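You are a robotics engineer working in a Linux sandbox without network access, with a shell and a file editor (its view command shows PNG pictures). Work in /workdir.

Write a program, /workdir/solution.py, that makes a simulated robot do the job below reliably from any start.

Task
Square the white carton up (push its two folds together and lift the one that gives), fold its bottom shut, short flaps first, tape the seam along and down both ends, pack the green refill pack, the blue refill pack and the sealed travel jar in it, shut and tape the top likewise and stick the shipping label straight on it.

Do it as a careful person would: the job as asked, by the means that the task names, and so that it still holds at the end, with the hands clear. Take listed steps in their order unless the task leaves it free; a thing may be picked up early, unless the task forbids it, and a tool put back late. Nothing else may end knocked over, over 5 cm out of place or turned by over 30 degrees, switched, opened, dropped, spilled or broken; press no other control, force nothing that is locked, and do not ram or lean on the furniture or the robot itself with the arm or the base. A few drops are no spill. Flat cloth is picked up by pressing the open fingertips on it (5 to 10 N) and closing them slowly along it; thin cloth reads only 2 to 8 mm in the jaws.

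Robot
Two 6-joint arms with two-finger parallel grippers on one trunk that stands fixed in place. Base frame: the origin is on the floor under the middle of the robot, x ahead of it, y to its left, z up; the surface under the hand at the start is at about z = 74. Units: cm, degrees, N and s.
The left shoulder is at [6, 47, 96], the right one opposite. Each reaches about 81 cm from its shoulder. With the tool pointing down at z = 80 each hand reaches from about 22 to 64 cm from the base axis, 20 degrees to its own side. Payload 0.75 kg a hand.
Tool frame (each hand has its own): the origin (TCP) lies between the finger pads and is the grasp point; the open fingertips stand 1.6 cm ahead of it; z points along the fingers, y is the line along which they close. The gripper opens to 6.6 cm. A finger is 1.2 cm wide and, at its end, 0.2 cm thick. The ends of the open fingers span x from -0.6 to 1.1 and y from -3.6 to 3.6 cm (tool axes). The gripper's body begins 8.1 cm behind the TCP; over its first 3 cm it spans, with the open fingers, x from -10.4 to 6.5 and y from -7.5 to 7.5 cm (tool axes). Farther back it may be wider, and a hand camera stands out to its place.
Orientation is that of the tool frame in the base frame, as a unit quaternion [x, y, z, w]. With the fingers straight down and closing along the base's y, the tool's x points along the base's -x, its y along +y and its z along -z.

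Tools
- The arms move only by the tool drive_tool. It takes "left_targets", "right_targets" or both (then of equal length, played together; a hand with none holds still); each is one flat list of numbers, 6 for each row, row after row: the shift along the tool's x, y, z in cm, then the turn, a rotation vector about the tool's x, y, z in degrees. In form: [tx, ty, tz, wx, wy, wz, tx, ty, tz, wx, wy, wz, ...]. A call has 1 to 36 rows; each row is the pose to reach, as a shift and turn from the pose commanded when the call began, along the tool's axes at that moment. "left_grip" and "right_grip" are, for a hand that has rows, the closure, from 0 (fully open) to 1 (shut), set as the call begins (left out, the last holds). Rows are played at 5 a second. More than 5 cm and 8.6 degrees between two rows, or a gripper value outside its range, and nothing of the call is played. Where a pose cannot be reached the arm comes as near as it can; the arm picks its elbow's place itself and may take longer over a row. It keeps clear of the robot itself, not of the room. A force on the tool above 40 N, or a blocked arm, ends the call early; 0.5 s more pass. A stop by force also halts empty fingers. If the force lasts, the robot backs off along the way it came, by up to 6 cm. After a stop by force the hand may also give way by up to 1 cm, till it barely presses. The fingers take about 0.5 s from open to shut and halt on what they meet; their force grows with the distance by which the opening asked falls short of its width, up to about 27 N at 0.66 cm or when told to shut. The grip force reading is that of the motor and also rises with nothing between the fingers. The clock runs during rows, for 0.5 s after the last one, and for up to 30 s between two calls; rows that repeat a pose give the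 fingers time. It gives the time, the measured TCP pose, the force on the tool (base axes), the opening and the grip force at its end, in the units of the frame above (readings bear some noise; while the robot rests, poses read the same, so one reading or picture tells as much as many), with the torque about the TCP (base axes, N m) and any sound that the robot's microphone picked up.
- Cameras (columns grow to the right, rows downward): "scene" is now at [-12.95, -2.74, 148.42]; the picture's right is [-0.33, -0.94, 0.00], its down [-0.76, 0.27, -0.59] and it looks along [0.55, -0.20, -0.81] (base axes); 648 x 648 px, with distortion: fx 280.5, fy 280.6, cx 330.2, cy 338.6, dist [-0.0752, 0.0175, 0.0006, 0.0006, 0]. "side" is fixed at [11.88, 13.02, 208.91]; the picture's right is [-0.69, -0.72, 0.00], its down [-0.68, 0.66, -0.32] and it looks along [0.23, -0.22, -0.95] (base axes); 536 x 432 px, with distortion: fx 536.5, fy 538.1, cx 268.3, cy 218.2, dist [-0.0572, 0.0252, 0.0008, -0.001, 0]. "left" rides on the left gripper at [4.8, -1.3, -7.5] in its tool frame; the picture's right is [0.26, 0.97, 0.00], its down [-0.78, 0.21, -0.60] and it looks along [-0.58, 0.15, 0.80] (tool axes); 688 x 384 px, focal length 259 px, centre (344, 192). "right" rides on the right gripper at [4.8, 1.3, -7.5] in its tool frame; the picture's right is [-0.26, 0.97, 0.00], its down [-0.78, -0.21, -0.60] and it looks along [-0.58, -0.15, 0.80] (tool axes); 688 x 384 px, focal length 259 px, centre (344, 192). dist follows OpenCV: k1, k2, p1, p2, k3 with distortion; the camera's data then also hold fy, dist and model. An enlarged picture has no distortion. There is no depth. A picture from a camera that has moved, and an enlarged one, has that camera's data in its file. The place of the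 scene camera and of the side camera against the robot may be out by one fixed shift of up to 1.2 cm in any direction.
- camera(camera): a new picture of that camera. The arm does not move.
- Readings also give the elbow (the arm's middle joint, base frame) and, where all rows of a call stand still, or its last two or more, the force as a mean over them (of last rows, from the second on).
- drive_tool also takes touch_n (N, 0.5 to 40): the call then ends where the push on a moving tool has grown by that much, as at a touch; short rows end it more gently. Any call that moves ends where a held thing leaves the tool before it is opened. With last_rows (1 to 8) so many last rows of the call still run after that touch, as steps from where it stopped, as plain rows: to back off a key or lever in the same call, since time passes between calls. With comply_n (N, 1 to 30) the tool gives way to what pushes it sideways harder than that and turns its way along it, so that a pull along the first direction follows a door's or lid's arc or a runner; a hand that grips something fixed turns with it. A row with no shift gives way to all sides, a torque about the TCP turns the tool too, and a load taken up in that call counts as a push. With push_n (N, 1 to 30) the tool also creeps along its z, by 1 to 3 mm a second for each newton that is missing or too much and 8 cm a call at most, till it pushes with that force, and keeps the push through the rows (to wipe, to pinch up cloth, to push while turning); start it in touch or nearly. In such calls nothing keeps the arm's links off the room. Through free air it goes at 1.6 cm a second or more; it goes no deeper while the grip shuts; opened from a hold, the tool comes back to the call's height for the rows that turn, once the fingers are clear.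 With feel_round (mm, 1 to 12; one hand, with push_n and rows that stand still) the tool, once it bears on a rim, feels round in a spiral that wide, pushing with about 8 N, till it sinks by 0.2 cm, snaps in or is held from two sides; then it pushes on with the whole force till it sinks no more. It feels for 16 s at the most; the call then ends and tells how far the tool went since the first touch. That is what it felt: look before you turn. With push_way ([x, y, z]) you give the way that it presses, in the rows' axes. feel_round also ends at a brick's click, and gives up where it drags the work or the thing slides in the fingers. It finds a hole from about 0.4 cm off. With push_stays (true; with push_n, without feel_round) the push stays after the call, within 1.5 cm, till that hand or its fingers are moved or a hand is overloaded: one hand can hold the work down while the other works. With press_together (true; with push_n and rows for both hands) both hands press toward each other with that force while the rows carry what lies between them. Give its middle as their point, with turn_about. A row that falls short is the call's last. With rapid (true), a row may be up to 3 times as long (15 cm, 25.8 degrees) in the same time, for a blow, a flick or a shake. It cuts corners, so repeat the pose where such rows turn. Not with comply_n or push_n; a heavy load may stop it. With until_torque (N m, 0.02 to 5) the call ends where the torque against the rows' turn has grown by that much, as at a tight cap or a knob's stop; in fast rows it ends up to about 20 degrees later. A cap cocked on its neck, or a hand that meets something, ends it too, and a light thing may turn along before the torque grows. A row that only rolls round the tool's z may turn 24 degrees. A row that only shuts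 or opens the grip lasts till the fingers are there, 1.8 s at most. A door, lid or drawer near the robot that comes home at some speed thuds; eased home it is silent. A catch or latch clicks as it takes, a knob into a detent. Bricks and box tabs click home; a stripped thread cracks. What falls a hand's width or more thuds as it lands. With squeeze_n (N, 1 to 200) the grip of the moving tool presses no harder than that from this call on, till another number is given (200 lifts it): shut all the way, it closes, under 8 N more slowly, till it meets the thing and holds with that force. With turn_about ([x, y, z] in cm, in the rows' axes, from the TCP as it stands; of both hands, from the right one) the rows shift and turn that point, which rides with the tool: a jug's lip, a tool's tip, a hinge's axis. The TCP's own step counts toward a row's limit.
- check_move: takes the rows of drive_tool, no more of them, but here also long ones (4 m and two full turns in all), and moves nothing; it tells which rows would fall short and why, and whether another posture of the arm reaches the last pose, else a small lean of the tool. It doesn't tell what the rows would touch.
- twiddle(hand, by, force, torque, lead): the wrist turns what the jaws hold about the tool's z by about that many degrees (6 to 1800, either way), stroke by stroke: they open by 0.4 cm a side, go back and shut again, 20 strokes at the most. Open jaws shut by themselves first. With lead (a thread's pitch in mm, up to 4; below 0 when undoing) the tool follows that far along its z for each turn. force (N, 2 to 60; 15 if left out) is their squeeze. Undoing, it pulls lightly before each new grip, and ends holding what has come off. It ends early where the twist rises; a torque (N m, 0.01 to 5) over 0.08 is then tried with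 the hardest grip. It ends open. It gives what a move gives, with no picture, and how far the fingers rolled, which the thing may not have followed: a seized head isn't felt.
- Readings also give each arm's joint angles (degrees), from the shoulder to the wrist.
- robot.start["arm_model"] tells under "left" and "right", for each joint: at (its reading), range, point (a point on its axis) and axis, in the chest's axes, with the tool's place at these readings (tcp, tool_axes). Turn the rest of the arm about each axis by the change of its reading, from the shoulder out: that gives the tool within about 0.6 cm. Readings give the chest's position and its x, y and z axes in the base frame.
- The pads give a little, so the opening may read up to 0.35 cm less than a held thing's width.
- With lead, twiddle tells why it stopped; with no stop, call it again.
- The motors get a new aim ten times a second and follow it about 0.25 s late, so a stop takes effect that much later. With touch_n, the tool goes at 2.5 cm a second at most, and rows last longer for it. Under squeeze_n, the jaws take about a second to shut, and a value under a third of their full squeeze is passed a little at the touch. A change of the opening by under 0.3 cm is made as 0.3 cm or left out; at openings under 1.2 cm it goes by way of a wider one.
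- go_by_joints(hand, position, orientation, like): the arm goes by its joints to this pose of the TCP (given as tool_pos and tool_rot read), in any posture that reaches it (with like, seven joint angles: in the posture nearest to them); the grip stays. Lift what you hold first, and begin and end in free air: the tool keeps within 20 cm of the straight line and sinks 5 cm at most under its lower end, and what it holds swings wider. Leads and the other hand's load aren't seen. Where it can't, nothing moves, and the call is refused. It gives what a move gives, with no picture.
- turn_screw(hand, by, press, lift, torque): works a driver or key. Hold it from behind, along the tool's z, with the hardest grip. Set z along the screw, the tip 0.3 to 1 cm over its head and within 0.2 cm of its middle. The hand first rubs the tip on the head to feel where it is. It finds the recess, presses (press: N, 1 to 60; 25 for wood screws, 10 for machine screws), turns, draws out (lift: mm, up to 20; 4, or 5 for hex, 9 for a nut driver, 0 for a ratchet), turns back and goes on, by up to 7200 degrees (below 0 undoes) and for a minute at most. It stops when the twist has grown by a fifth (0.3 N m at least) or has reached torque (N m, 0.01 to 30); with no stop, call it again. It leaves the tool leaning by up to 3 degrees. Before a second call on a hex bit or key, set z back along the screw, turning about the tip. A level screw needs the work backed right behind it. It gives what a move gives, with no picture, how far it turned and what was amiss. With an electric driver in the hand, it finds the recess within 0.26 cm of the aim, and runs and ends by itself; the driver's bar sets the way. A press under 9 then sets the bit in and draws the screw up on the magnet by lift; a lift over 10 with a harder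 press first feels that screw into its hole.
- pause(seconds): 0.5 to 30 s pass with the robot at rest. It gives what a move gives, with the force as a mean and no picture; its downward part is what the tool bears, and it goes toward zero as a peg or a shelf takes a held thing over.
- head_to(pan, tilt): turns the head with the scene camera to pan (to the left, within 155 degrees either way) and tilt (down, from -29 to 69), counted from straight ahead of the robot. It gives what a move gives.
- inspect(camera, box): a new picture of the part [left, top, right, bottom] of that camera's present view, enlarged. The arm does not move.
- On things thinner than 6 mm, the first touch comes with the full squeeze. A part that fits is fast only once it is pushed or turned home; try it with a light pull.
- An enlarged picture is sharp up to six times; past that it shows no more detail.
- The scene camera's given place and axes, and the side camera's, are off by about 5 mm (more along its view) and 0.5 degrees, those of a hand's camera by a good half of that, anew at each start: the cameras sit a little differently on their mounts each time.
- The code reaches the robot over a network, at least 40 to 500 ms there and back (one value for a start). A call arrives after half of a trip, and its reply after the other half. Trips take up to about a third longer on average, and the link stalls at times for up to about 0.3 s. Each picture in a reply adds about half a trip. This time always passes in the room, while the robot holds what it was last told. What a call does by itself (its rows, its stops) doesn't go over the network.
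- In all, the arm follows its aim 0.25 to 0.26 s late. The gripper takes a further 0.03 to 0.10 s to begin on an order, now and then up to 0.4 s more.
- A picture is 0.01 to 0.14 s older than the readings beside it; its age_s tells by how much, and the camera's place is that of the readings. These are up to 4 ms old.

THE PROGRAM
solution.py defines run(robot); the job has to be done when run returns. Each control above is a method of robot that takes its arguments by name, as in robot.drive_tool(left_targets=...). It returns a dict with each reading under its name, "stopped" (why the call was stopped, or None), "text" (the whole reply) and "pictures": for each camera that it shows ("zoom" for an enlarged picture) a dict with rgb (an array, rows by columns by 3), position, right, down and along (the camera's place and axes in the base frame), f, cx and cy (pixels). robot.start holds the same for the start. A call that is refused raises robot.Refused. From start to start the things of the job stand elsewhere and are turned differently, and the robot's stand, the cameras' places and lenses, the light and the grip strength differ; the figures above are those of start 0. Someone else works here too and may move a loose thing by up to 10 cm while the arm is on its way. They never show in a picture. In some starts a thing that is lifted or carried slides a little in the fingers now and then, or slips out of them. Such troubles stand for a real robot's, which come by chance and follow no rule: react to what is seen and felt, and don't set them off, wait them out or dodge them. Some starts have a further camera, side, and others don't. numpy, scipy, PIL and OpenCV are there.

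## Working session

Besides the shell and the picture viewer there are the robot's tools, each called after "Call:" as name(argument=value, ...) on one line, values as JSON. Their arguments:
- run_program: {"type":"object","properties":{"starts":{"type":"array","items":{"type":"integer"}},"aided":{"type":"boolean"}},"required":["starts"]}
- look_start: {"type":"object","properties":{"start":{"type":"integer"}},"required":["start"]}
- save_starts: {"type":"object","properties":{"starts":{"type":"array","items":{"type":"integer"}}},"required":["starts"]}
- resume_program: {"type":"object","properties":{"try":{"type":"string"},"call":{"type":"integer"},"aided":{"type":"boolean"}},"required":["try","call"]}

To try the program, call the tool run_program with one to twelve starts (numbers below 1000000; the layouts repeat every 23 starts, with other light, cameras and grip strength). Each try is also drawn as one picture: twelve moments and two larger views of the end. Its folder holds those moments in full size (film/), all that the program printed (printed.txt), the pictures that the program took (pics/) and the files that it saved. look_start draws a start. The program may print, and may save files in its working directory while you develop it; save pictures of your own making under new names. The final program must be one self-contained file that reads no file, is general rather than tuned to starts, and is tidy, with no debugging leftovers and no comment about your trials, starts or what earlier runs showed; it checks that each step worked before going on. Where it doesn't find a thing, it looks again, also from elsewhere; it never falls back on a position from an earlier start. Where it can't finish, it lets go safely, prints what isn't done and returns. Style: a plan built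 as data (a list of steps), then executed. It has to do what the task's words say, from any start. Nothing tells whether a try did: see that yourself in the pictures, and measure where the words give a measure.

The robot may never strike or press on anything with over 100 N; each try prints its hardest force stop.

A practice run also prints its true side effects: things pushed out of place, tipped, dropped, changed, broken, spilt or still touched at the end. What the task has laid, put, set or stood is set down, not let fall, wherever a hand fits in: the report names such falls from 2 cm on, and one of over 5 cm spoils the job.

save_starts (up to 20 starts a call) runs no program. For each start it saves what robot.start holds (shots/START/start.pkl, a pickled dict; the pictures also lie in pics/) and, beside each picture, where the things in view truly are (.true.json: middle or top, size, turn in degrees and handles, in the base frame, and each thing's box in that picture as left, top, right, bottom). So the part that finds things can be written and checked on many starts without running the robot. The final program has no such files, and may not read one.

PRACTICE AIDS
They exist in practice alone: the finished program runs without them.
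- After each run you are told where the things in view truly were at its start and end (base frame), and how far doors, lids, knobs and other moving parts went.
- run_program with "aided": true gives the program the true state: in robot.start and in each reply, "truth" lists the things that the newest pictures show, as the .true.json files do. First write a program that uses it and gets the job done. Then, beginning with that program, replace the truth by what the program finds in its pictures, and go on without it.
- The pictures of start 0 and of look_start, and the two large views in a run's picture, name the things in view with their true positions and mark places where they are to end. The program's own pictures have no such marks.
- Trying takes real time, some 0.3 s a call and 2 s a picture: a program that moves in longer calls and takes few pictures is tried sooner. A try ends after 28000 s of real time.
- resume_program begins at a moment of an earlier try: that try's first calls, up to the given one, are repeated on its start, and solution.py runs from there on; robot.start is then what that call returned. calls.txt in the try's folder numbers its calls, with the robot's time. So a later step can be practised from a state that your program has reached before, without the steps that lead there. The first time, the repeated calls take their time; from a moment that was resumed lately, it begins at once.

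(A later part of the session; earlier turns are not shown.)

```bash
cd /workdir; cat src/f_job.py
```

```text
# ---------------------------------------------------------------- the job

class Job(Sight):
    """The steps of the job. `flat` is the frame of the lying carton, in the middle of the wall that it
    lies on; `top` is that of the standing one, in the middle of its upper end. In both, x runs along the
    long walls to the robot's right, y away from the robot and z up."""

    def __init__(self, robot):
        super().__init__(robot)
        self.left, self.right = self.driver.arms

    # ---- choosing places

    def clearance(self, poses, balls, skip=()):
        """The gap between a thing made of balls, at each pose, and the other things."""
        balls = placed(np.asarray(poses), balls)
        return np.min([box_gap(box, balls).min(-1) for box in [PLATFORM, *self.driver.boxes(skip)]], 0)

    def footing(self, poses, points):
        """How far inside the table's front edge these points of a thing stay."""
        return carry(np.asarray(poses), points)[..., 0].min(-1) - self.edge

    def station(self, places, merit, moves, wish, now=None):
        """The place at which the arms have room for all moves, [(arm, ways)], as near as can be to a wish.

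        merit(places) is the room that the carton itself has. If the place `now` is nearly as good, it is kept.
        """
        def rated(places, floor):
            rating = merit(places)
            for arm, ways in moves:
                keep = rating > min(rating.max() - 6, floor)
                places, rating = places[keep], rating[keep]
                rating = np.minimum(rating, self.driver.merit(arm, places[:, None, None] @ np.asarray(ways), ['carton']).max(1))
            return places, np.minimum(rating, 2.5)

        places, rating = rated(places, -1)
        away = norm(spot(places) - spot(wish)) + 0.2 * norm(turn_of(inverse(wish) @ places))
        best = np.argmax(rating - 0.04 * away)
        self.margin = rating[best]
        if now is not None and (rated(now[None], -1)[1][0] > min(rating[best] - 0.8, 1.2)
                                or strides(now, places[best], 1.6, 5) < 1):
            return now
        return places[best]

    def grid(self, z, ys, yaws):
        return np.array([level(x, y, z, yaw) for x, y, yaw in product(self.edge + np.arange(4, 21, 1.5), ys, yaws)])

    def clear_away(self, arm, up=6):
        """Lift a hand off what it touches, and park it."""
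        self.driver.nudge(arm, up * Z)
        self.driver.park(arm)

    def press(self, arm, force, toward=0 * Z):
        """Press down, and go on doing so while the other hand works; `toward` is in the carton's axes."""
        self.driver.nudge(arm, self.top[:3, :3] @ toward, step=0.3, rest=8, push_stays=True, **arm.pushing(-Z, force))

    # ---- getting to know the place

    def survey(self):
        driver, calibration = self.driver, self.calibration
        driver.blocks = {'unseen': [(shift(45, -15, 78), vec(40, 70, 6.5)), (shift(78, -20, 87), vec(20, 40, 14))]}
        for arm in driver.arms:
            driver.park(arm, OPEN)
        backdrop = self.eye.look(vec(50, -12, TABLE), 55)
        for arm in driver.arms:
            lags = []
            for pose in calibration.poses(arm, backdrop, 8):
                driver.travel(arm, pose)
                calibration.sight(arm)
                lags.append(arm.joints(arm.read) - arm.joints(arm.sent))
            arm.sag[1:3] = np.mean(lags, 0)[1:3]
            driver.park(arm)
        calibration.solve()
        if len(calibration.sightings) < 16 or np.median(norm(calibration.misses(calibration.errors))) > 0.2:
            raise Trouble('the fingertips were not seen well enough')
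        self.see_all()
        for arm in driver.arms:
            ways = [[tool((x, y, TABLE + z), -Z, Y) for z in (5, -1)]
                    for x in self.edge + np.arange(6, 25, 2) for y in np.arange(-30 + 35 * (arm is self.left), 40, 3)]
            above, below = driver.choose(arm, ways, gap=0)
            driver.travel(arm, above, 0)
            driver.line(arm, shift(-3 * Z) @ above)
            if not driver.line(arm, shift(-1.5 * Z) @ below, step=0.3, touch_n=8):
                if abs(carry(arm.pose, TIP)[2] - TABLE) < 1:
                    calibration.touches.append((arm, arm.read))
            self.clear_away(arm)
        calibration.solve()
        self.see_all()

    # ---- the goods

    def take(self, arm, name, grasp):
        """Pick one of the goods up; tells whether it is in the hand."""
        driver = self.driver
        driver.travel(arm, shift(8 * Z) @ self.goods[name] @ grasp, OPEN)
        if not self.see_item_from(arm, name):
            return False
        pose = self.goods[name] @ grasp
        driver.line(arm, [shift(5 * Z) @ pose, shift(2.2 * Z) @ pose], step=1.5)
        driver.settle(arm, shift(2.2 * Z) @ pose)
        driver.nudge(arm, -2.4 * Z, step=1)
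        held = abs(driver.grip(arm, 0) - 2 * GOODS[name][1] + 0.15) < 0.5
        if held:
            del driver.blocks[name]
            self.hold = inverse(arm.pose) @ self.goods[name]
            arm.load = placed(self.hold, box_balls(GOODS[name]))
        driver.line(arm, shift(4 * Z) @ arm.aim, None if held else OPEN, step=1)
        return held

    def move_item(self, arm, name, spots):
        """Set one of the goods down on the first of these spots that suits the arm."""
        driver, start = self.driver, self.goods[name]
        grasps = holds(name)
        merit = driver.merit(arm, np.stack(np.broadcast_arrays(start @ grasps, spots[:, None] @ grasps), 2), [name])
        merit = np.minimum(merit, self.clearance(spots, box_balls(GOODS[name]), [name])[:, None] - 0.6)
        for k, g in zip(*np.unravel_index(np.argsort(-np.minimum(merit, 2.4).round(), None, 'stable'), merit.shape)):
            if merit[k, g] < 0:
                return False
            if arm.passes(shift(6 * Z) @ start @ grasps[g], shift(6 * Z) @ spots[k] @ grasps[g]):
                break
        if self.take(arm, name, grasps[g]):
            goal = spots[k] @ inverse(self.hold)
            driver.travel(arm, shift(3 * Z) @ goal, upright=True, step=3)
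            driver.line(arm, shift(-0.7 * Z) @ goal, step=0.6)
            driver.grip(arm, OPEN)
            arm.load = arm.load[:0]
            self.set_item(name, spots[k])
            driver.nudge(arm, 9 * Z)
            if self.see_item_from(arm, name):
                return True
        driver.park(arm)
        self.see_item(name)
        return True

    def spots(self, name, xs, ys, yaws):
        return np.array([level(x, y, TABLE + GOODS[name][2], yaw) for y, x, yaw in product(ys, xs, yaws)])

    def aside(self, name, pose):
        """Whether one of the goods leaves room for the carton and the left hand; the tall jar has to stand far back."""
        x, y, _ = carry(pose, corners(GOODS[name])).min(0)
        return y > (10 if x > self.edge + 27 else 22) and (name != 'jar' or x > self.edge + 20)

    def stow(self, name):
        """Stand one of the goods at the left."""
        spots = self.spots(name, np.arange(60, self.edge + 5, -1.5), np.arange(min(self.side_edge - 6, 38), 12, -2), (0, 180))
        spots = spots[[self.aside(name, place) for place in spots]]
        handy = self.driver.merit(self.left, (spots[:, None] @ packing_holds(name))[:, :, None], [name]).max(1) > 1
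        return self.move_item(self.left, name, np.concatenate([spots[handy], spots[~handy]]))

    def clear_goods(self):
        """Get the goods out of the way of the carton and the left hand."""
        for _ in range(9):
            waiting = [name for name, pose in self.goods.items() if not self.aside(name, pose)]
            waiting.sort(key=lambda name: -self.goods[name][1, 3])
            if not waiting:
                return self.driver.park(self.left)
            if not any(self.stow(name) for name in waiting):
                self.driver.park(self.left)
                xs = np.arange(45, self.edge + 7.5, -2.5)
                self.move_item(self.right, waiting[0], self.spots(waiting[0], xs, (8, 5, 2, -1), range(0, 360, 45)))
                self.driver.park(self.right)
        raise Trouble('the goods could not be moved out of the way')

    # ---- squaring the carton up

    def squaring_place(self):
        def merit(places):
            return np.minimum(self.clearance(places, tube_balls((2, 45, 90, 115, 135)), ['carton']),
                              self.footing(places, [(-END, -2, 0), (28, -2, 0)]))

        return self.station(self.grid(TABLE, np.arange(-30, -3), [heading(self.flat)]), merit, [
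            (self.left, STOP), (self.right, [[at_fold(27.5, 0.8), at_fold(13, 15)]]),
            (self.right, either([astride_fold(a) for a in (30, 90, 135)])), (self.right, either([DRAG])),
            (self.right, LIPS[:, None] @ [shift(0, 0, z) for z in (-6, 0)])], self.flat, self.flat)

    def drag_flat(self):
        """Draw the flat carton to where both hands reach its folds."""
        driver, arm = self.driver, self.right
        for _ in range(5):
            self.see_lying()
            start, goal = self.flat, self.squaring_place()
            if goal is start:
                return
            vias = between(start, goal, 0.5), shift((spot(goal) - spot(start)) * X) @ start
            ways = [[between(a, b, s) for a, b in ((start, via), (via, goal)) for s in np.linspace(0, 1, 5)] for via in vias]
            way = np.array(max(ways, key=lambda way: min(2, self.clearance(way[2:], tube_balls([2]), ['carton']).min())))
            way = driver.choose(arm, either(way @ DRAG), ['carton'])
            driver.travel(arm, shift(5 * Z) @ way[0], OPEN)
            if not self.see_lying():
                driver.line(arm, way[0], step=0.8)
                driver.line(arm, way, step=1, push_n=7)
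                driver.settle(arm, way[-1], 0.5, X + Y, push_n=7)
                driver.nudge(arm, 8 * Z)
                self.flat = goal
        raise Trouble('the flat carton could not be drawn into reach')

    def feel_table(self, arm, pose):
        """Touch the table at this pose; tells by how much the hand stands higher than it should there."""
        self.driver.line(arm, shift(1.2 * Z) @ pose, step=1.5)
        self.driver.line(arm, shift(-1.4 * Z) @ pose, step=0.3, touch_n=7)
        return np.clip(arm.pose[2, 3] - pose[2, 3], -0.5, 0.5)

    def open_folds(self, height):
        """Push the two folds together and lift the right one, which the fingertips meet at this height."""
        driver, left, right = self.driver, self.left, self.right
        stop, back = driver.choose(left, self.flat @ STOP, ['carton'], 0)
        driver.travel(left, back, 0)
        driver.travel(right, self.flat @ at_fold(28, 4), 0)
        if self.see_lying((6, 6, 15)):
            return
        stop = shift(0, 0, self.feel_table(left, stop)) @ stop
        driver.nudge(left, 2.6 * self.flat[:3, 0], step=0.6)
        flat = self.flat @ shift(0, 0, self.feel_table(right, self.flat @ at_fold(27.5, 0.6)))
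        driver.settle(right, flat @ at_fold(27.2, height), 0.1, Z)
        flat = shift(spot(right.lag) * Z) @ flat
        way = flat @ [at_fold(x, z) for x, z in ((27, height), (23.5, height), (22.5, 4.5), (22, 6), (21, 10))]
        driver.line(right, way[1:], step=0.5)
        if norm(carry(right.pose, TIP) - carry(left.pose, TIP)) < 36.6:
            arc = flat @ [at_fold(9.3 + 15 * cos(a), 15 * sin(a)) for a in (40, 55, 70, 82)]
            driver.line(right, arc, step=0.8, touch_n=22)
            driver.line(right, [*arc[-2::-1], flat @ at_fold(26, 8), flat @ at_fold(30, 9)], step=1.5)
            self.shear = 25
        else:
            driver.line(right, [way[2], flat @ at_fold(25, 2), flat @ at_fold(28.5, 2)], step=0.8)
        self.see_lying((4, 4, 10), 24)

    def bend_over(self):
        """Push the walls on as far as they go, pressing down on them to keep the carton from sliding."""
        driver, left, right = self.driver, self.left, self.right
        flat, first = self.flat, self.shear
        keys = flat @ [astride_fold(a) for a in (first, 90, 135)]
        roll = inverse(keys[0]) @ driver.choose(right, either(keys), ['carton'])[0]

        def arc(angles, above):
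            return flat @ shift(-1.2, 0, above) @ [astride_fold(a) for a in angles] @ roll

        driver.travel(right, flat @ shift(2.5, 0, 4.5) @ astride_fold(first) @ roll, OPEN)
        driver.line(right, flat @ shift(1.5, 0, 0.3) @ astride_fold(first) @ roll, step=1)
        driver.line(right, arc(np.linspace(first, max(first, 100), 7), 0.3), step=0.8)
        driver.line(right, right.aim, rest=6, push_stays=True, **right.pushing(-Z, 10))
        if carry(left.pose, TIP)[2] < TABLE + 3:
            driver.line(left, shift(3 * Z - 5 * flat[:3, 0]) @ left.aim)
            driver.park(left)
        way = arc(np.linspace(max(first, 100), 135, 5), 0)
        driver.line(right, shift(spot(right.aim) - spot(way[0])) @ way[1:], step=0.6, rest=8, **right.pushing(-Z, 10))
        driver.line(right, [*arc((125, 110, 95), 1.5), *arc([85], 7)], step=1)
        self.shear = 85
        self.see_lying((6, 6, 25), 50)

    def square_up(self):
        """Open the flat carton, and bend its walls so far past the square that they spring back to it."""
        for height in (0.8, 0.95, 0.65, 0.8, 1.05, 0.7, 0.8, 0.9):
            if self.shear < 15:
                self.open_folds(height)
            if self.shear >= 15:
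                self.bend_over()
            if self.shear > 76:
                return
        raise Trouble('the carton does not stay square')

    def stand_up(self):
        """Take the upper bottom flap and stand the carton on its top flaps."""
        driver, arm = self.driver, self.right
        self.see_lying()
        middle = self.flat @ shift(SIDE * cos(self.shear), 0, SIDE + CARD / 2)
        lips, hanging = (shift(SIDE * cos(self.shear), 0, -SIDE - CARD / 2) @ way[:, None] for way in (LIPS, HANGING_LIPS))
        upright = shift(-WALL * Z) @ spin(X, -90)
        handy = np.argsort(-np.minimum(driver.merit(arm, middle @ lips, ['carton']), 1), kind='stable')[:6]
        goal = self.closing_place(ON_FLAPS, [(arm, [shift(z * Z) @ upright for z in (0, 7)] @ hanging[handy])])
        end = goal @ upright
        keys = [middle, shift(12 * Z) @ middle, shift(10 * Z) @ between(middle, end, 0.5)]
        before, *way = driver.choose(arm, np.hstack([middle @ lips @ shift(0, 0, -6), keys @ lips, shift(6 * Z) @ end @ hanging]), ['carton'])
        driver.travel(arm, before, 5.5)
        if self.see_lying():
            raise Trouble('the carton has moved')
        driver.line(arm, way[0], step=1.5)
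        driver.grip(arm, 0)
        del driver.blocks['carton']
        driver.line(arm, way[1:], step=1.5, turn=5, rest=3)
        self.top, self.flaps, self.shear = goal, np.zeros(4), 85
        driver.nudge(arm, -6 * Z, step=0.7)
        driver.grip(arm, 4.5)
        driver.line(arm, arm.aim @ shift(0, 0, -7))
        self.see_standing()

    # ---- folding an end shut
< truncated lines 287-492 >
...t
        holding = True
        self.press(right, 11, 0.7 * X)
        for _ in range(12):
            laid, (x, across, _) = self.see_seam(), self.see_roller()
            if laid > 8 and x > 9.6:
                return
            if laid < max(x - 3.2, -10) or abs(across) > 0.65:
                self.lift_roller()
                x = max(min(laid - 0.5, x), -9.3)
                self.centre_roller((x, 2.6, lean_at(x)))
                self.lead_gun([(x, 1.2, lean_at(x))], Y, step=0.4)
                self.press(right, 11, 0.9 * X)
                self.see_roller()
                self.roll([x + 1, x + 2])
            else:
                if holding:
                    self.press(right, 11)
                    driver.line(left, [shift(7 * Z) @ left.aim, self.top @ shift(0, -6, 1) @ NEAR_FLAP[0, 0]], step=1.5)
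                    holding = False
                self.roll(np.linspace(x, 10.3 if x > 3 else x + 6, 5)[1:])
        raise Trouble('the tape does not take on the seam')

    def tape_right_wall(self):
        """Roll down the wall against the left hand, and tip the blade onto the tape."""
        driver, left, right = self.driver, self.left, self.right
        stop = driver.choose(left, self.top @ LEFT_STOP, ['carton'])
        driver.travel(left, stop[0], OPEN)
        driver.settle(left, stop[0], 0.3)
        driver.line(left, left.lag @ stop[1:], step=0.8)
        self.press(left, 12, 0.5 * X)
        self.take_drift(self.unloaded)
        self.trim *= Y
        self.lead_gun([(11.3, 1.5, 38), (12.7, 1.7, 45)], Y)
        self.see_roller()
        self.lead_gun([(14, 0.5, 60)], X + Y + Z)
        self.centre_roller((14, -0.3, 68))
        self.lead_gun([(13.3, -0.3, 68), (12.5, -0.3, 68), (11.8, -0.3, 68)], Y + Z)
        driver.line(right, right.aim, rest=8, **right.pushing(-self.top[:3, 0], 8))
        self.see_roller()
        for z, lean in (-1, 64), (-2.5, 62), (-4, 60), (-5.5, 58), (-5.5, 52), (-5.5, 47), (-5.5, 42), (-5.5, 37):
            self.trim[0] = spot(inverse(self.top) @ right.aim @ self.hold)[0] - 13
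            driver.heard = ''
            self.lead_gun([(13, z, lean)], Y + Z, step=0.5, rest=2, **right.pushing(-self.top[:3, 0], 8))
            if 'snap' in driver.heard and lean < 55:
                break
        self.trim *= Y + Z
        self.lead_gun([(16, -5.5, 45), (20, -2, 35)], Y)
        driver.line(left, [shift(-1.5 * self.top[:3, 0] + 3 * Z) @ left.aim, stop[0]])
        driver.park(left)

    def put_gun_back(self):
        """Set its nose on the table and lay it down, while it turns in the jaws."""
        driver, arm = self.driver, self.right
        self.see_held_gun(0.4)
        hand, home = inverse(self.hold), self.gun
        pitch = atan(hand[2, 2], hand[0, 2])
        way = driver.choose(arm, [[home @ spin(Y, rise, (1.4, 0, -GUN_HEIGHT)) @ shift(spot(hand) - GUN_GRIP) @ gun_hold(p)
                                   for rise, p in zip(np.linspace(66, 0, 7), np.linspace(pitch, tilt - 90, 7))]
                                  for tilt in (20, 10, 30)], ['gun'])
        driver.travel(arm, shift(5 * Z) @ way[0], upright=True, step=3, turn=5)
        arm.load = arm.load[:0]
        driver.line(arm, [*way[:-1], shift(0.4 * Z) @ way[-1]], step=1, turn=4, rest=3)
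        driver.grip(arm, 5.5)
        driver.nudge(arm, 9 * Z)
        self.set_gun(home)
        driver.park(arm)
        self.see_gun()
        if strides(home, self.gun, 4, 20) > 1:
            raise Trouble('the tape gun is not back in its place')

    def check_tape(self):
        """Look at the seam from above, and at each end wall with a hand."""
        driver = self.driver
        self.see_taped()
        laid, depths = self.see_seam(), []
        for arm in driver.arms:
            driver.travel(arm, driver.choose(arm, self.top @ wall_view(-arm.side))[0], OPEN)
            depths.append(self.see_wall_tape(arm))
        if laid < 10 or min(depths) < 3:
            raise Trouble('the tape does not run along the seam and down both ends')

    # ---- packing

    def turn_over(self):
        """Take the carton by its end walls between both hands, and roll it onto its bottom where it can be packed."""
        driver = self.driver
        goal = self.standing_place(ON_BOTTOM, [
            (self.left, [[packed(name, end, z) @ packing_holds(name)[0] for name, end, z in (
                ('blue pack', -1, 0), ('blue pack', -1, 12), ('jar', 0, 22), ('blue pack', 1, 0))]]),
            (self.left, NEAR_PINCH), (self.right, FLARE[:, [0, -1]]),
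            *[(arm, shift(0, 0, ON_FLAPS - ON_BOTTOM) @ end_press(-arm.side, 1)[:, -2:]) for arm in driver.arms]], -3)
        for _ in range(4):
            self.see_taped()
            tops = [between(self.top, shift(0, 0, ON_FLAPS - ON_BOTTOM) @ goal, share) for share in (0, 0, 0, 0.3, 0.7, 1, 1, 1)]
            options = [{arm: tops @ end_press(-arm.side, way) for arm in driver.arms} for way in (1, -1)]
            option = max(options, key=lambda option: min(driver.merit(arm, ways, ['carton'], 4).max() for arm, ways in option.items()))
            ways = {arm: driver.choose(arm, ways, ['carton'], 4) for arm, ways in option.items()}
            for arm, way in ways.items():
                driver.travel(arm, way[0], 4)
                driver.settle(arm, way[0], 0.3)
            if not self.see_taped():
                break
        driver.lines({arm: way[1] for arm, way in ways.items()}, step=0.8, rest=3)
        driver.lines({arm: way[2:-2] for arm, way in ways.items()}, step=1, turn=5, rest=3)
        hover = goal @ shift(0, 0, 6.4 + 3 - WALL)
        for _ in range(3):
            seen = self.see_carried(hover)
            if self.quality < 0.3 or strides(seen, hover, 1, 4) < 1:
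                break
            mends = [hover @ spin(X, share * turn_of(inverse(hover) @ seen)[0]) @ inverse(seen) for share in (0, 0.3, 0.6, 1)]
            mend = max(mends, key=lambda mend: min(0, *(arm.ease(mend @ arm.aim) for arm in ways)))
            driver.lines({arm: mend @ arm.aim for arm in ways}, step=1, turn=4, rest=3)
        driver.lines({arm: shift(-6.4 * Z) @ arm.aim for arm in ways}, step=1, rest=3)
        driver.lines({arm: shift(0.7 * Z) @ arm.aim @ shift(-4.1 * Z) for arm in ways}, step=0.8)
        self.flaps = np.zeros(4)
        self.set_standing(goal)
        for arm in driver.arms:
            self.clear_away(arm)
        self.see_standing(give=(20, 20, 30, 30))

    def spread_flap(self):
        """Bend the far flap outward, to make room for the hand's camera."""
        driver, left, right = self.driver, self.left, self.right
        for _ in range(5):
            pinch, flare = self.top @ NEAR_PINCH[0], self.top @ FLARE[0]
            driver.travel(left, pinch[0], 5)
            driver.travel(right, flare[0], 0)
            if self.see_standing(give=(0, 0, 0, 0)):
                continue
            driver.line(left, pinch[1], step=1.5)
            driver.grip(left, 0)
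            driver.line(right, flare[1:], step=0.8, rest=3)
            driver.line(right, [flare[3], shift(5 * Z) @ flare[2]])
            driver.line(left, [pinch[1], pinch[0]], 5, step=1.2)
            self.flaps[3] = -30
            self.set_standing(self.top)
            for arm in right, left:
                driver.park(arm)
            self.see_standing(give=(0, 0, 20, 35))
            if self.spread:
                return
        raise Trouble('the far flap does not stay spread')

    def pack(self, name, end):
        """Set one of the goods down in the carton, at its left (-1) or right (1) end or in its middle (0)."""
        driver, arm = self.driver, self.left
        grasps = packing_holds(name)
        for _ in range(5):
            ways = [[shift(z * Z) @ self.goods[name] @ grasp for z in (0, 8)] + [self.top @ packed(name, end, 12) @ grasps[0]]
                    for grasp in grasps]
            if driver.merit(arm, ways, [name, 'carton']).max() < 0.3 and self.stow(name):
                continue
            grasp = inverse(self.goods[name]) @ driver.choose(arm, ways, [name, 'carton'])[0]
            if self.take(arm, name, grasp):
                break
            driver.park(arm)
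            self.see_item(name)
        else:
            raise Trouble(f'the {name} could not be picked up')
        place = packed(name, end) @ grasps[0] @ inverse(grasp) @ inverse(self.hold)
        for _ in range(4):
            driver.travel(arm, self.top @ shift(4 * min(end, 0), 0, 22) @ place, upright=True, step=3)
            if not self.see_standing(give=(0, 0, 0, 0)):
                break
        for z in 17, 6, 2:
            driver.line(arm, arm.lag @ shift(z * Z) @ self.top @ place, step=1.2)
            driver.settle(arm, shift(z * Z) @ self.top @ place, 0.25, X + Y)
        driver.nudge(arm, -3 * Z, step=0.5)
        driver.grip(arm, OPEN)
        arm.load = arm.load[:0]
        driver.line(arm, [shift(z * Z) @ self.top @ place for z in (4, 14)], step=1.5)
        driver.line(arm, self.top @ [shift(4 * min(end, 0), 0, 19) @ place, PEEK])
        if self.see_packed(name, level(7 * end, 1.5, GOODS[name][2] - 11.6, heading(place @ self.hold))) is None:
            raise Trouble(f'the {name} is not in its place in the carton')

    # ---- the label

    def labelling_place(self):
        """Chooses how the hand is swung on the label; gives the place at which the carton lets it work so."""
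        driver, best = self.driver, None
        places = self.grid(ON_BOTTOM, np.arange(-25, -3, 1.5), range(-110, -44, 5))
        for swing in range(0, 61, 10):
            approach = self.label @ label_approach(swing)
            hand = self.left.balls(approach, 3).reshape(-1, 4)
            reach = driver.merit(self.left, approach[None], ['label', 'feeder', 'carton'], 3)[0]

            def merit(places):
                gaps = [box_gap((place @ shift(0, 0, -WALL), vec(END, SIDE, WALL) + 0.5), hand).min() for place in places]
                return np.minimum(np.minimum(self.standing_room(places), gaps), reach)

            place = self.station(places, merit, [
                (self.left, [LABEL_SPOT @ label_laying(swing)[[0, -2]]]), (self.right, on_top(1)),
                *[(arm, end_hold(-arm.side)[:, :1]) for arm in driver.arms]],
                self.top, self.top)
            rating = min(self.margin, 1.5) + (place is self.top) - swing / 100
            if best is None or rating > best[0]:
                best = rating, swing, place
            if rating > 1.7:
                break
        self.swing = best[1]
        self.margin = best[0]
        return best[2]

    def slide_carton(self, goal):
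        """Take the shut carton by its end walls between both hands, and slide it to a new place."""
        driver = self.driver
        ways = {arm: driver.choose(arm, np.hstack([self.top @ end_hold(-arm.side), goal @ end_hold(-arm.side)[:, ::-1]]), ['carton'], 5)
                for arm in driver.arms}
        for arm, way in ways.items():
            driver.travel(arm, way[0], 5)
            driver.settle(arm, way[0], 0.3)
        if not self.see_taped():
            driver.lines({arm: arm.lag @ way[1] for arm, way in ways.items()}, step=0.8, rest=3)
            driver.lines({arm: shift(0.6 * Z + spot(arm.lag) * X) @ way[2] for arm, way in ways.items()}, step=0.8, turn=3, rest=3)
            driver.lines({arm: way[3] for arm, way in ways.items()}, step=1)
            self.set_standing(goal)
        for arm in driver.arms:
            driver.park(arm)

    def take_label(self):
        """Pinch the end that juts out of the feeder, and peel the label off."""
        driver, arm = self.driver, self.left
        for _ in range(6):
            self.see_label()
            self.see_taped()
            goal = self.labelling_place()
            if goal is not self.top:
                self.slide_carton(goal)
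                continue
            approach = self.label @ label_approach(self.swing)
            driver.travel(arm, approach[0], 3)
            driver.settle(arm, approach[0], 0.15)
            driver.line(arm, arm.lag @ approach[1], step=0.8)
            driver.settle(arm, approach[1], 0.15)
            driver.grip(arm, 0)
            driver.line(arm, self.label @ [label_pinch(self.swing, x, z) for x, z in ((0.3, 2), (0.8, 4), (1.5, 7), (1.5, 14))], step=0.7)
            arm.load = placed(inverse(label_pinch(self.swing, pitch=-12)), box_balls(LABEL))
            del driver.blocks['label']
            driver.travel(arm, self.top @ LABEL_SPOT @ label_pinch(self.swing, 2, 11), step=2)
            arm.load = arm.load[:0]
            if self.locate(self.features(spot(self.label), 12), LABEL_MODEL, self.label, (3, 3, 15))[1] < 0.6:
                return
        raise Trouble('the label could not be taken')

    def lay_label(self):
        """Turn the hanging label straight, and lay it down."""
        driver, arm = self.driver, self.left
        for _ in range(4):
            if not self.see_taped():
                break
            driver.line(arm, self.top @ LABEL_SPOT @ label_pinch(self.swing, 2, 11))
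        place, way = self.top @ LABEL_SPOT, label_laying(self.swing)
        driver.settle(arm, place @ way[0], 0.2)
        for _ in range(4):
            hanging = shift(spot(arm.pose - place @ way[0]) * Z) @ self.top @ LABEL_SPOT @ shift(2, 0, 8.5)
            seen = self.see_held_label(hanging)
            if self.quality < 0.3 or strides(seen, hanging, 0.4, 1.2) < 1:
                break
            place = hanging @ inverse(seen) @ shift(spot(arm.pose - place @ way[0]) * (X + Y)) @ place
            driver.line(arm, hanging @ inverse(seen) @ arm.aim, turn=3, rest=3)
        for pose in place @ way[1:-1]:
            driver.line(arm, shift(spot(arm.lag) * vec(1, 1, 0.6)) @ pose, step=0.5)

    def dab(self, x):
        """Press on the label with both fingertips of the right hand."""
        driver, arm, place = self.driver, self.right, self.top @ LABEL_SPOT
        above, on = driver.choose(arm, either(place @ [dabbing(x, z) for z in (3.5, 0)]), ['carton'], 4)
        driver.travel(arm, above, 4)
        driver.line(arm, shift(spot(arm.lag) * (X + Y)) @ on, step=0.8)
        self.press(arm, 9)

    def press_label(self):
        """Let go of the label while the right hand holds it, and press it on all along."""
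        driver, left, right = self.driver, self.left, self.right
        self.dab(2)
        driver.grip(left, 1.2)
        driver.nudge(left, self.top[:3, :3] @ (-5.5, 0, 0), step=0.6)
        driver.nudge(left, self.top[:3, :3] @ (-6, 0, 5), step=1)
        driver.park(left)
        for x in 4.3, 0, -2.2, -4.3:
            driver.nudge(right, 4 * Z)
            self.dab(x)
        self.clear_away(right)
        self.see_taped()
        place = self.top @ LABEL_SPOT
        self.stuck = self.find('label on the carton', STUCK_LABEL_MODEL, place, [(3, 3, 20)], 0.4)
        if strides(place, self.stuck, 2.5, 5) > 1:
            raise Trouble('the label is not straight')
```

```bash
cd /workdir; sed -n 286,494p src/f_job.py
```

```text
    # ---- folding an end shut

    def standing_room(self, places):
        footing = self.footing(places, corners((END, SIDE, 0)))
        return np.minimum(self.clearance(places, box_balls((END, SIDE, 13.6), (0, 0, -6)), ['carton']) - 1,
                          1 + np.maximum(footing, 0.35 * footing))

    def standing_place(self, z, moves, y, now=None):
        places = self.grid(z, np.arange(-22, 7, 1.5), range(-120, -59, 5))
        return self.station(places, self.standing_room, moves, level(self.edge + 11, y, z, -90), now)

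    def closing_place(self, z, moves=(), now=None):
        taping = [[gun_at(*key) @ gun_hold(PITCH) for key in TAPING]]
        return self.standing_place(z, [
            (self.left, SEAM[:, [0, -1]]), (self.right, taping),
            (self.left, NEAR_FLAP[:, [0, -1]]),
            (self.left, short_flap(-1)[:, [0, -1]]), (self.right, short_flap(1)[:, [0, -1]]),
            (self.right, far_flap(self.spread)[:, [0, -1]]), (self.left, LEFT_STOP[:, [0, -1]]), *moves], -13, now)

    def fold_short_flaps(self):
        """Fold each against the other hand and pinch it to its wall; so held, the carton is set right."""
        driver, left, right = self.driver, self.left, self.right
        goal = self.closing_place(self.top[2, 3])
        for _ in range(5):
            ways = {}
            for arm, flare in zip(driver.arms, FLAP * np.maximum(-sin(self.flaps), 0)):
                own = short_flap(-arm.side, flare)
                ways[arm] = driver.choose(arm, np.hstack([self.top @ own, goal @ own[:, [-1, -2, 0]]]), ['carton'])
                driver.travel(arm, ways[arm][0], OPEN)
            if self.see_standing(give=(12, 12, 0, 0)):
                continue
            driver.line(left, [ways[left][1], self.top @ shift(1.2, 0, -4.5) @ inverse(self.top) @ ways[left][1]], step=1.2)
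            for arm in right, left:
                driver.line(arm, ways[arm][1:7], step=0.9)
                driver.line(arm, ways[arm][7], 0.3, step=0.9, rest=5)
            driver.lines({arm: shift(0.8 * Z) @ way[7:9] for arm, way in ways.items()}, step=1, turn=3)
            driver.lines({arm: arm.lag @ way[8] for arm, way in ways.items()}, step=1, rest=3)
            driver.lines({arm: [way[9], shift(13 * Z) @ way[9]] for arm, way in ways.items()},
                         dict.fromkeys(ways, OPEN), step=1.5)
            self.flaps[:2], self.shear, self.top = 100, 90, goal
            self.see_standing((8, 8, 25), (90, 90, 15, 0))
            if self.flaps[:2].min() > 89:
                return
        raise Trouble('the short flaps do not stay shut')

    def fold_long_flaps(self):
        """Fold each against the other hand; then the left one lies across the seam and holds both."""
        driver, left, right = self.driver, self.left, self.right
        far = driver.choose(right, self.top @ far_flap(self.spread), ['carton'])
        driver.travel(left, self.top @ NEAR_FLAP[0, 0], 0)
        driver.travel(right, far[0], OPEN)
        stop = self.top @ NEAR_STOP[[0] * (len(far) - 6) + [0, 1, 2, 3, 4]]
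        driver.lines({left: stop, right: far[1:]}, step=0.9)
        self.press(right, 12, -0.6 * Y)
        driver.line(left, self.top @ NEAR_FLAP[0, 0])
        self.flaps[3] = 88
        self.see_standing((4, 4, 15), (0, 0, 20, 60))
        for _ in range(3):
            near = self.top @ NEAR_FLAP[0]
            driver.line(left, near[:2])
            driver.line(left, near[2:], step=0.4)
            driver.line(left, [near[3], self.top @ SEAM[0, 0]], step=1.5)
            self.flaps[2] = 35
            self.see_standing((4, 4, 15), (0, 0, 40, 0))
            if self.flaps[2] > 25:
                break
            driver.line(left, [shift(6 * Z) @ near[2], shift(5 * Z) @ near[0]])
        seam = self.top @ SEAM[0]
        driver.line(left, seam[0])
        driver.settle(left, seam[0], 0.3)
        driver.line(left, left.lag @ seam[1:], step=0.8)
        self.press(left, 16)
        driver.nudge(right, 10 * Z + 3 * self.top[:3, 0])
        self.flaps[2] = 88
        self.set_standing(self.top)
        driver.park(right)
        self.see_standing((3, 3, 10), (0, 0, 0, 0))
        _, across, height = carry(inverse(self.top) @ left.pose, TIP)
        if across < 0.7 or abs(height - 0.5) > 1:
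            raise Trouble('the long flaps are not shut')

    # ---- taping

    def grip_gun(self):
        driver, arm = self.driver, self.right
        for _ in range(5):
            self.see_gun()
            grips = np.array([gun_hold(tilt - 90) for tilt in (10, 25, 0, 35)])
            grip = inverse(self.gun) @ driver.choose(arm, np.array([shift(z * Z) @ self.gun @ grips for z in (0, 9)]).swapaxes(0, 1), ['gun'])[0]
            driver.travel(arm, shift(9 * Z) @ self.gun @ grip, 5)
            if self.see_gun_from(arm):
                driver.line(arm, [shift(z * Z) @ self.gun @ grip for z in (6, 3.5)], step=1.5)
                driver.settle(arm, shift(3.5 * Z) @ self.gun @ grip)
                driver.nudge(arm, -2.6 * Z, step=1)
                if abs(driver.grip(arm, 0) - 2.2) < 0.5:
                    return
                driver.line(arm, shift(7 * Z) @ arm.aim, 5)
            driver.park(arm)
        raise Trouble('the tape gun could not be gripped')

    def airing_place(self):
        """Where the gun can hang, nose down, while the hand swings about its handle."""
        places = np.array([level(x, y, z, yaw) @ spin(Y, 90) @ shift(-GUN_GRIP)
                           for x, y, z, yaw in product(range(30, 55, 4), range(-62, -25, 4), (106, 110, 115), (0, -20, 20))])
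        merit = self.driver.merit(self.right, places[:, None] @ [gun_hold(pitch) for pitch in (-5, 20, 40, 60)], ['gun'])
        merit = np.minimum(merit, self.clearance(places, GUN_BALLS, ['gun']) - 5)
        return places[np.argmax(np.minimum(merit, 3) - 0.02 * norm(spot(places) - spot(self.gun)))]

    def take_gun(self):
        """Lift the gun till it hangs, and swing the hand on round to the side of its steel plate."""
        driver, arm = self.driver, self.right
        self.grip_gun()
        del driver.blocks['gun']
        place = self.airing_place()
        start, end = arm.aim, place @ gun_hold(20)
        driver.line(arm, [shift(9 * Z) @ start, shift(0, 0, 103 - between(start, end, 0.5)[2, 3]) @ between(start, end, 0.5), end], step=1.5, turn=4)
        driver.line(arm, [place @ gun_hold(pitch) for pitch in (35, PITCH + 28)], turn=4, rest=3)
        driver.line(arm, place @ gun_hold(PITCH), turn=4, rest=3)
        self.set_hold(inverse(shift(-1, 0, 0.5) @ gun_hold(PITCH)))

    def gun_way(self, *keys):
        """The hand's poses for these places and leans of the gun."""
        return self.top @ [gun_at(*key) for key in keys] @ inverse(self.hold)

    def gun_miss(self, key):
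        """How far the roller is from where it should be, in the carton's axes."""
        return vec(key[0], 0, key[1]) - spot(inverse(self.top) @ self.right.pose @ self.hold)

    def lead_gun(self, keys, free, **options):
        """Lead the roller through these keys, making up for the arm's lag along the `free` axes."""
        for key in keys:
            self.driver.line(self.right, shift(self.top[:3, :3] @ self.trim) @ self.gun_way(key), **{'step': 0.7, 'turn': 3, **options})
            self.trim += np.clip(self.gun_miss(key), -1.2, 1.2) * free

    def see_roller(self):
        """Where the roller is, in the carton's axes; the next keys are counted from there."""
        self.see_held_gun(0.4)
        aimed, roller = spot(inverse(self.top) @ [self.right.aim, self.right.pose] @ self.hold)
        self.trim = aimed - roller
        return roller

    def take_drift(self, hold):
        """Go on with this hold, but with the roller as far across the seam as it was last seen."""
        pose, across = self.right.pose, self.top[:3, 1]
        self.set_hold(inverse(pose) @ shift(across * (spot(pose @ self.hold - pose @ hold) @ across)) @ pose @ hold)

    def see_drift(self):
        """Where the roller is while the gun bends in the jaws; only its drift across the seam is made up for."""
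        hold, trim = self.hold, self.trim
        roller = self.see_roller()
        self.take_drift(hold)
        self.trim = trim * (X + Z) + self.trim * Y
        return roller

    def centre_roller(self, key):
        """Bring the roller to this key in free air, right over the seam."""
        for _ in range(4):
            self.lead_gun([key, key], X + Y + Z, step=1, rest=2)
            self.see_roller()
            if norm(self.gun_miss(key) / vec(0.6, 0.35, 0.8)) < 1:
                break
        if norm(self.gun_miss(key)) > 1.4:
            raise Trouble('the roller does not get to its place')
        self.unloaded = self.hold

    def reach_wall(self):
        driver, right = self.driver, self.right
        driver.travel(right, self.gun_way((19, 4, 35))[0], upright=True, step=3, turn=5)
        driver.line(right, right.aim, rest=2)
        self.see_held_gun(1.5)
        driver.line(right, self.gun_way((14, 15, 38), (-9, 15.5, 40), (-15.5, 9, 35), (-16, 2, 26), (-15, -3, 17)),
                    step=2.5, turn=4, rest=3)
        self.see_roller()
        self.lead_gun([(-14.5, -6.5, 14)], X + Y + Z, step=1.5, rest=2)
        self.centre_roller((-13.7, -6.5, 14))

    def tape_left_wall(self):
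        """Lean the roller on the wall, as hard as the gun bears in the jaws, and roll up it onto the top."""
        self.lead_gun([(x, -6.5, 14 + 1.4 * (-13.5 - x)) for x in (-12, -11, -10, -9, -8, -7)], Y)
        for z, lean in (-5.5, 6), (-4, 9), (-2.5, 13), (-1, 17):
            self.see_drift()
            self.lead_gun([(-7, z, lean)], Y + Z, step=0.5)
        self.lead_gun([(-7, 0, 18)], Y + Z, step=0.5)
        for z in 0.8, 1.3, 1.7, 2.1, 2.5:
            self.lead_gun([(-7, z, 18)], Y, step=0.25, rest=3)
            if self.see_drift()[0] > -9.6:
                return
        raise Trouble('the roller does not get onto the carton')

    def roll(self, xs):
        """Press the roller on the top and roll it along the seam."""
        right = self.right
        for x in xs:
            self.trim[2] = spot(right.aim @ self.hold)[2] - self.top[2, 3] - 1.3
            self.lead_gun([(x, 1.3, lean_at(x))], X + Y, rest=2, **right.pushing(-Z, 11))
            if abs(self.gun_miss((x, 1.3))[2]) > 3.5:
                raise Trouble('the roller has left the carton')

    def lift_roller(self):
        self.take_drift(self.unloaded)
        self.trim *= Y
        x = spot(inverse(self.top) @ self.right.pose @ self.hold)[0]
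        self.lead_gun([(x, 2.8, lean_at(x))], X + Y + Z)

    def tape_top(self):
        """Roll along the seam; where the roller has strayed or the tape has not followed, set it down anew."""
        driver, left, right = self.driver, self.left, self.right
        holding = True
        self.press(right, 11, 0.7 * X)
```

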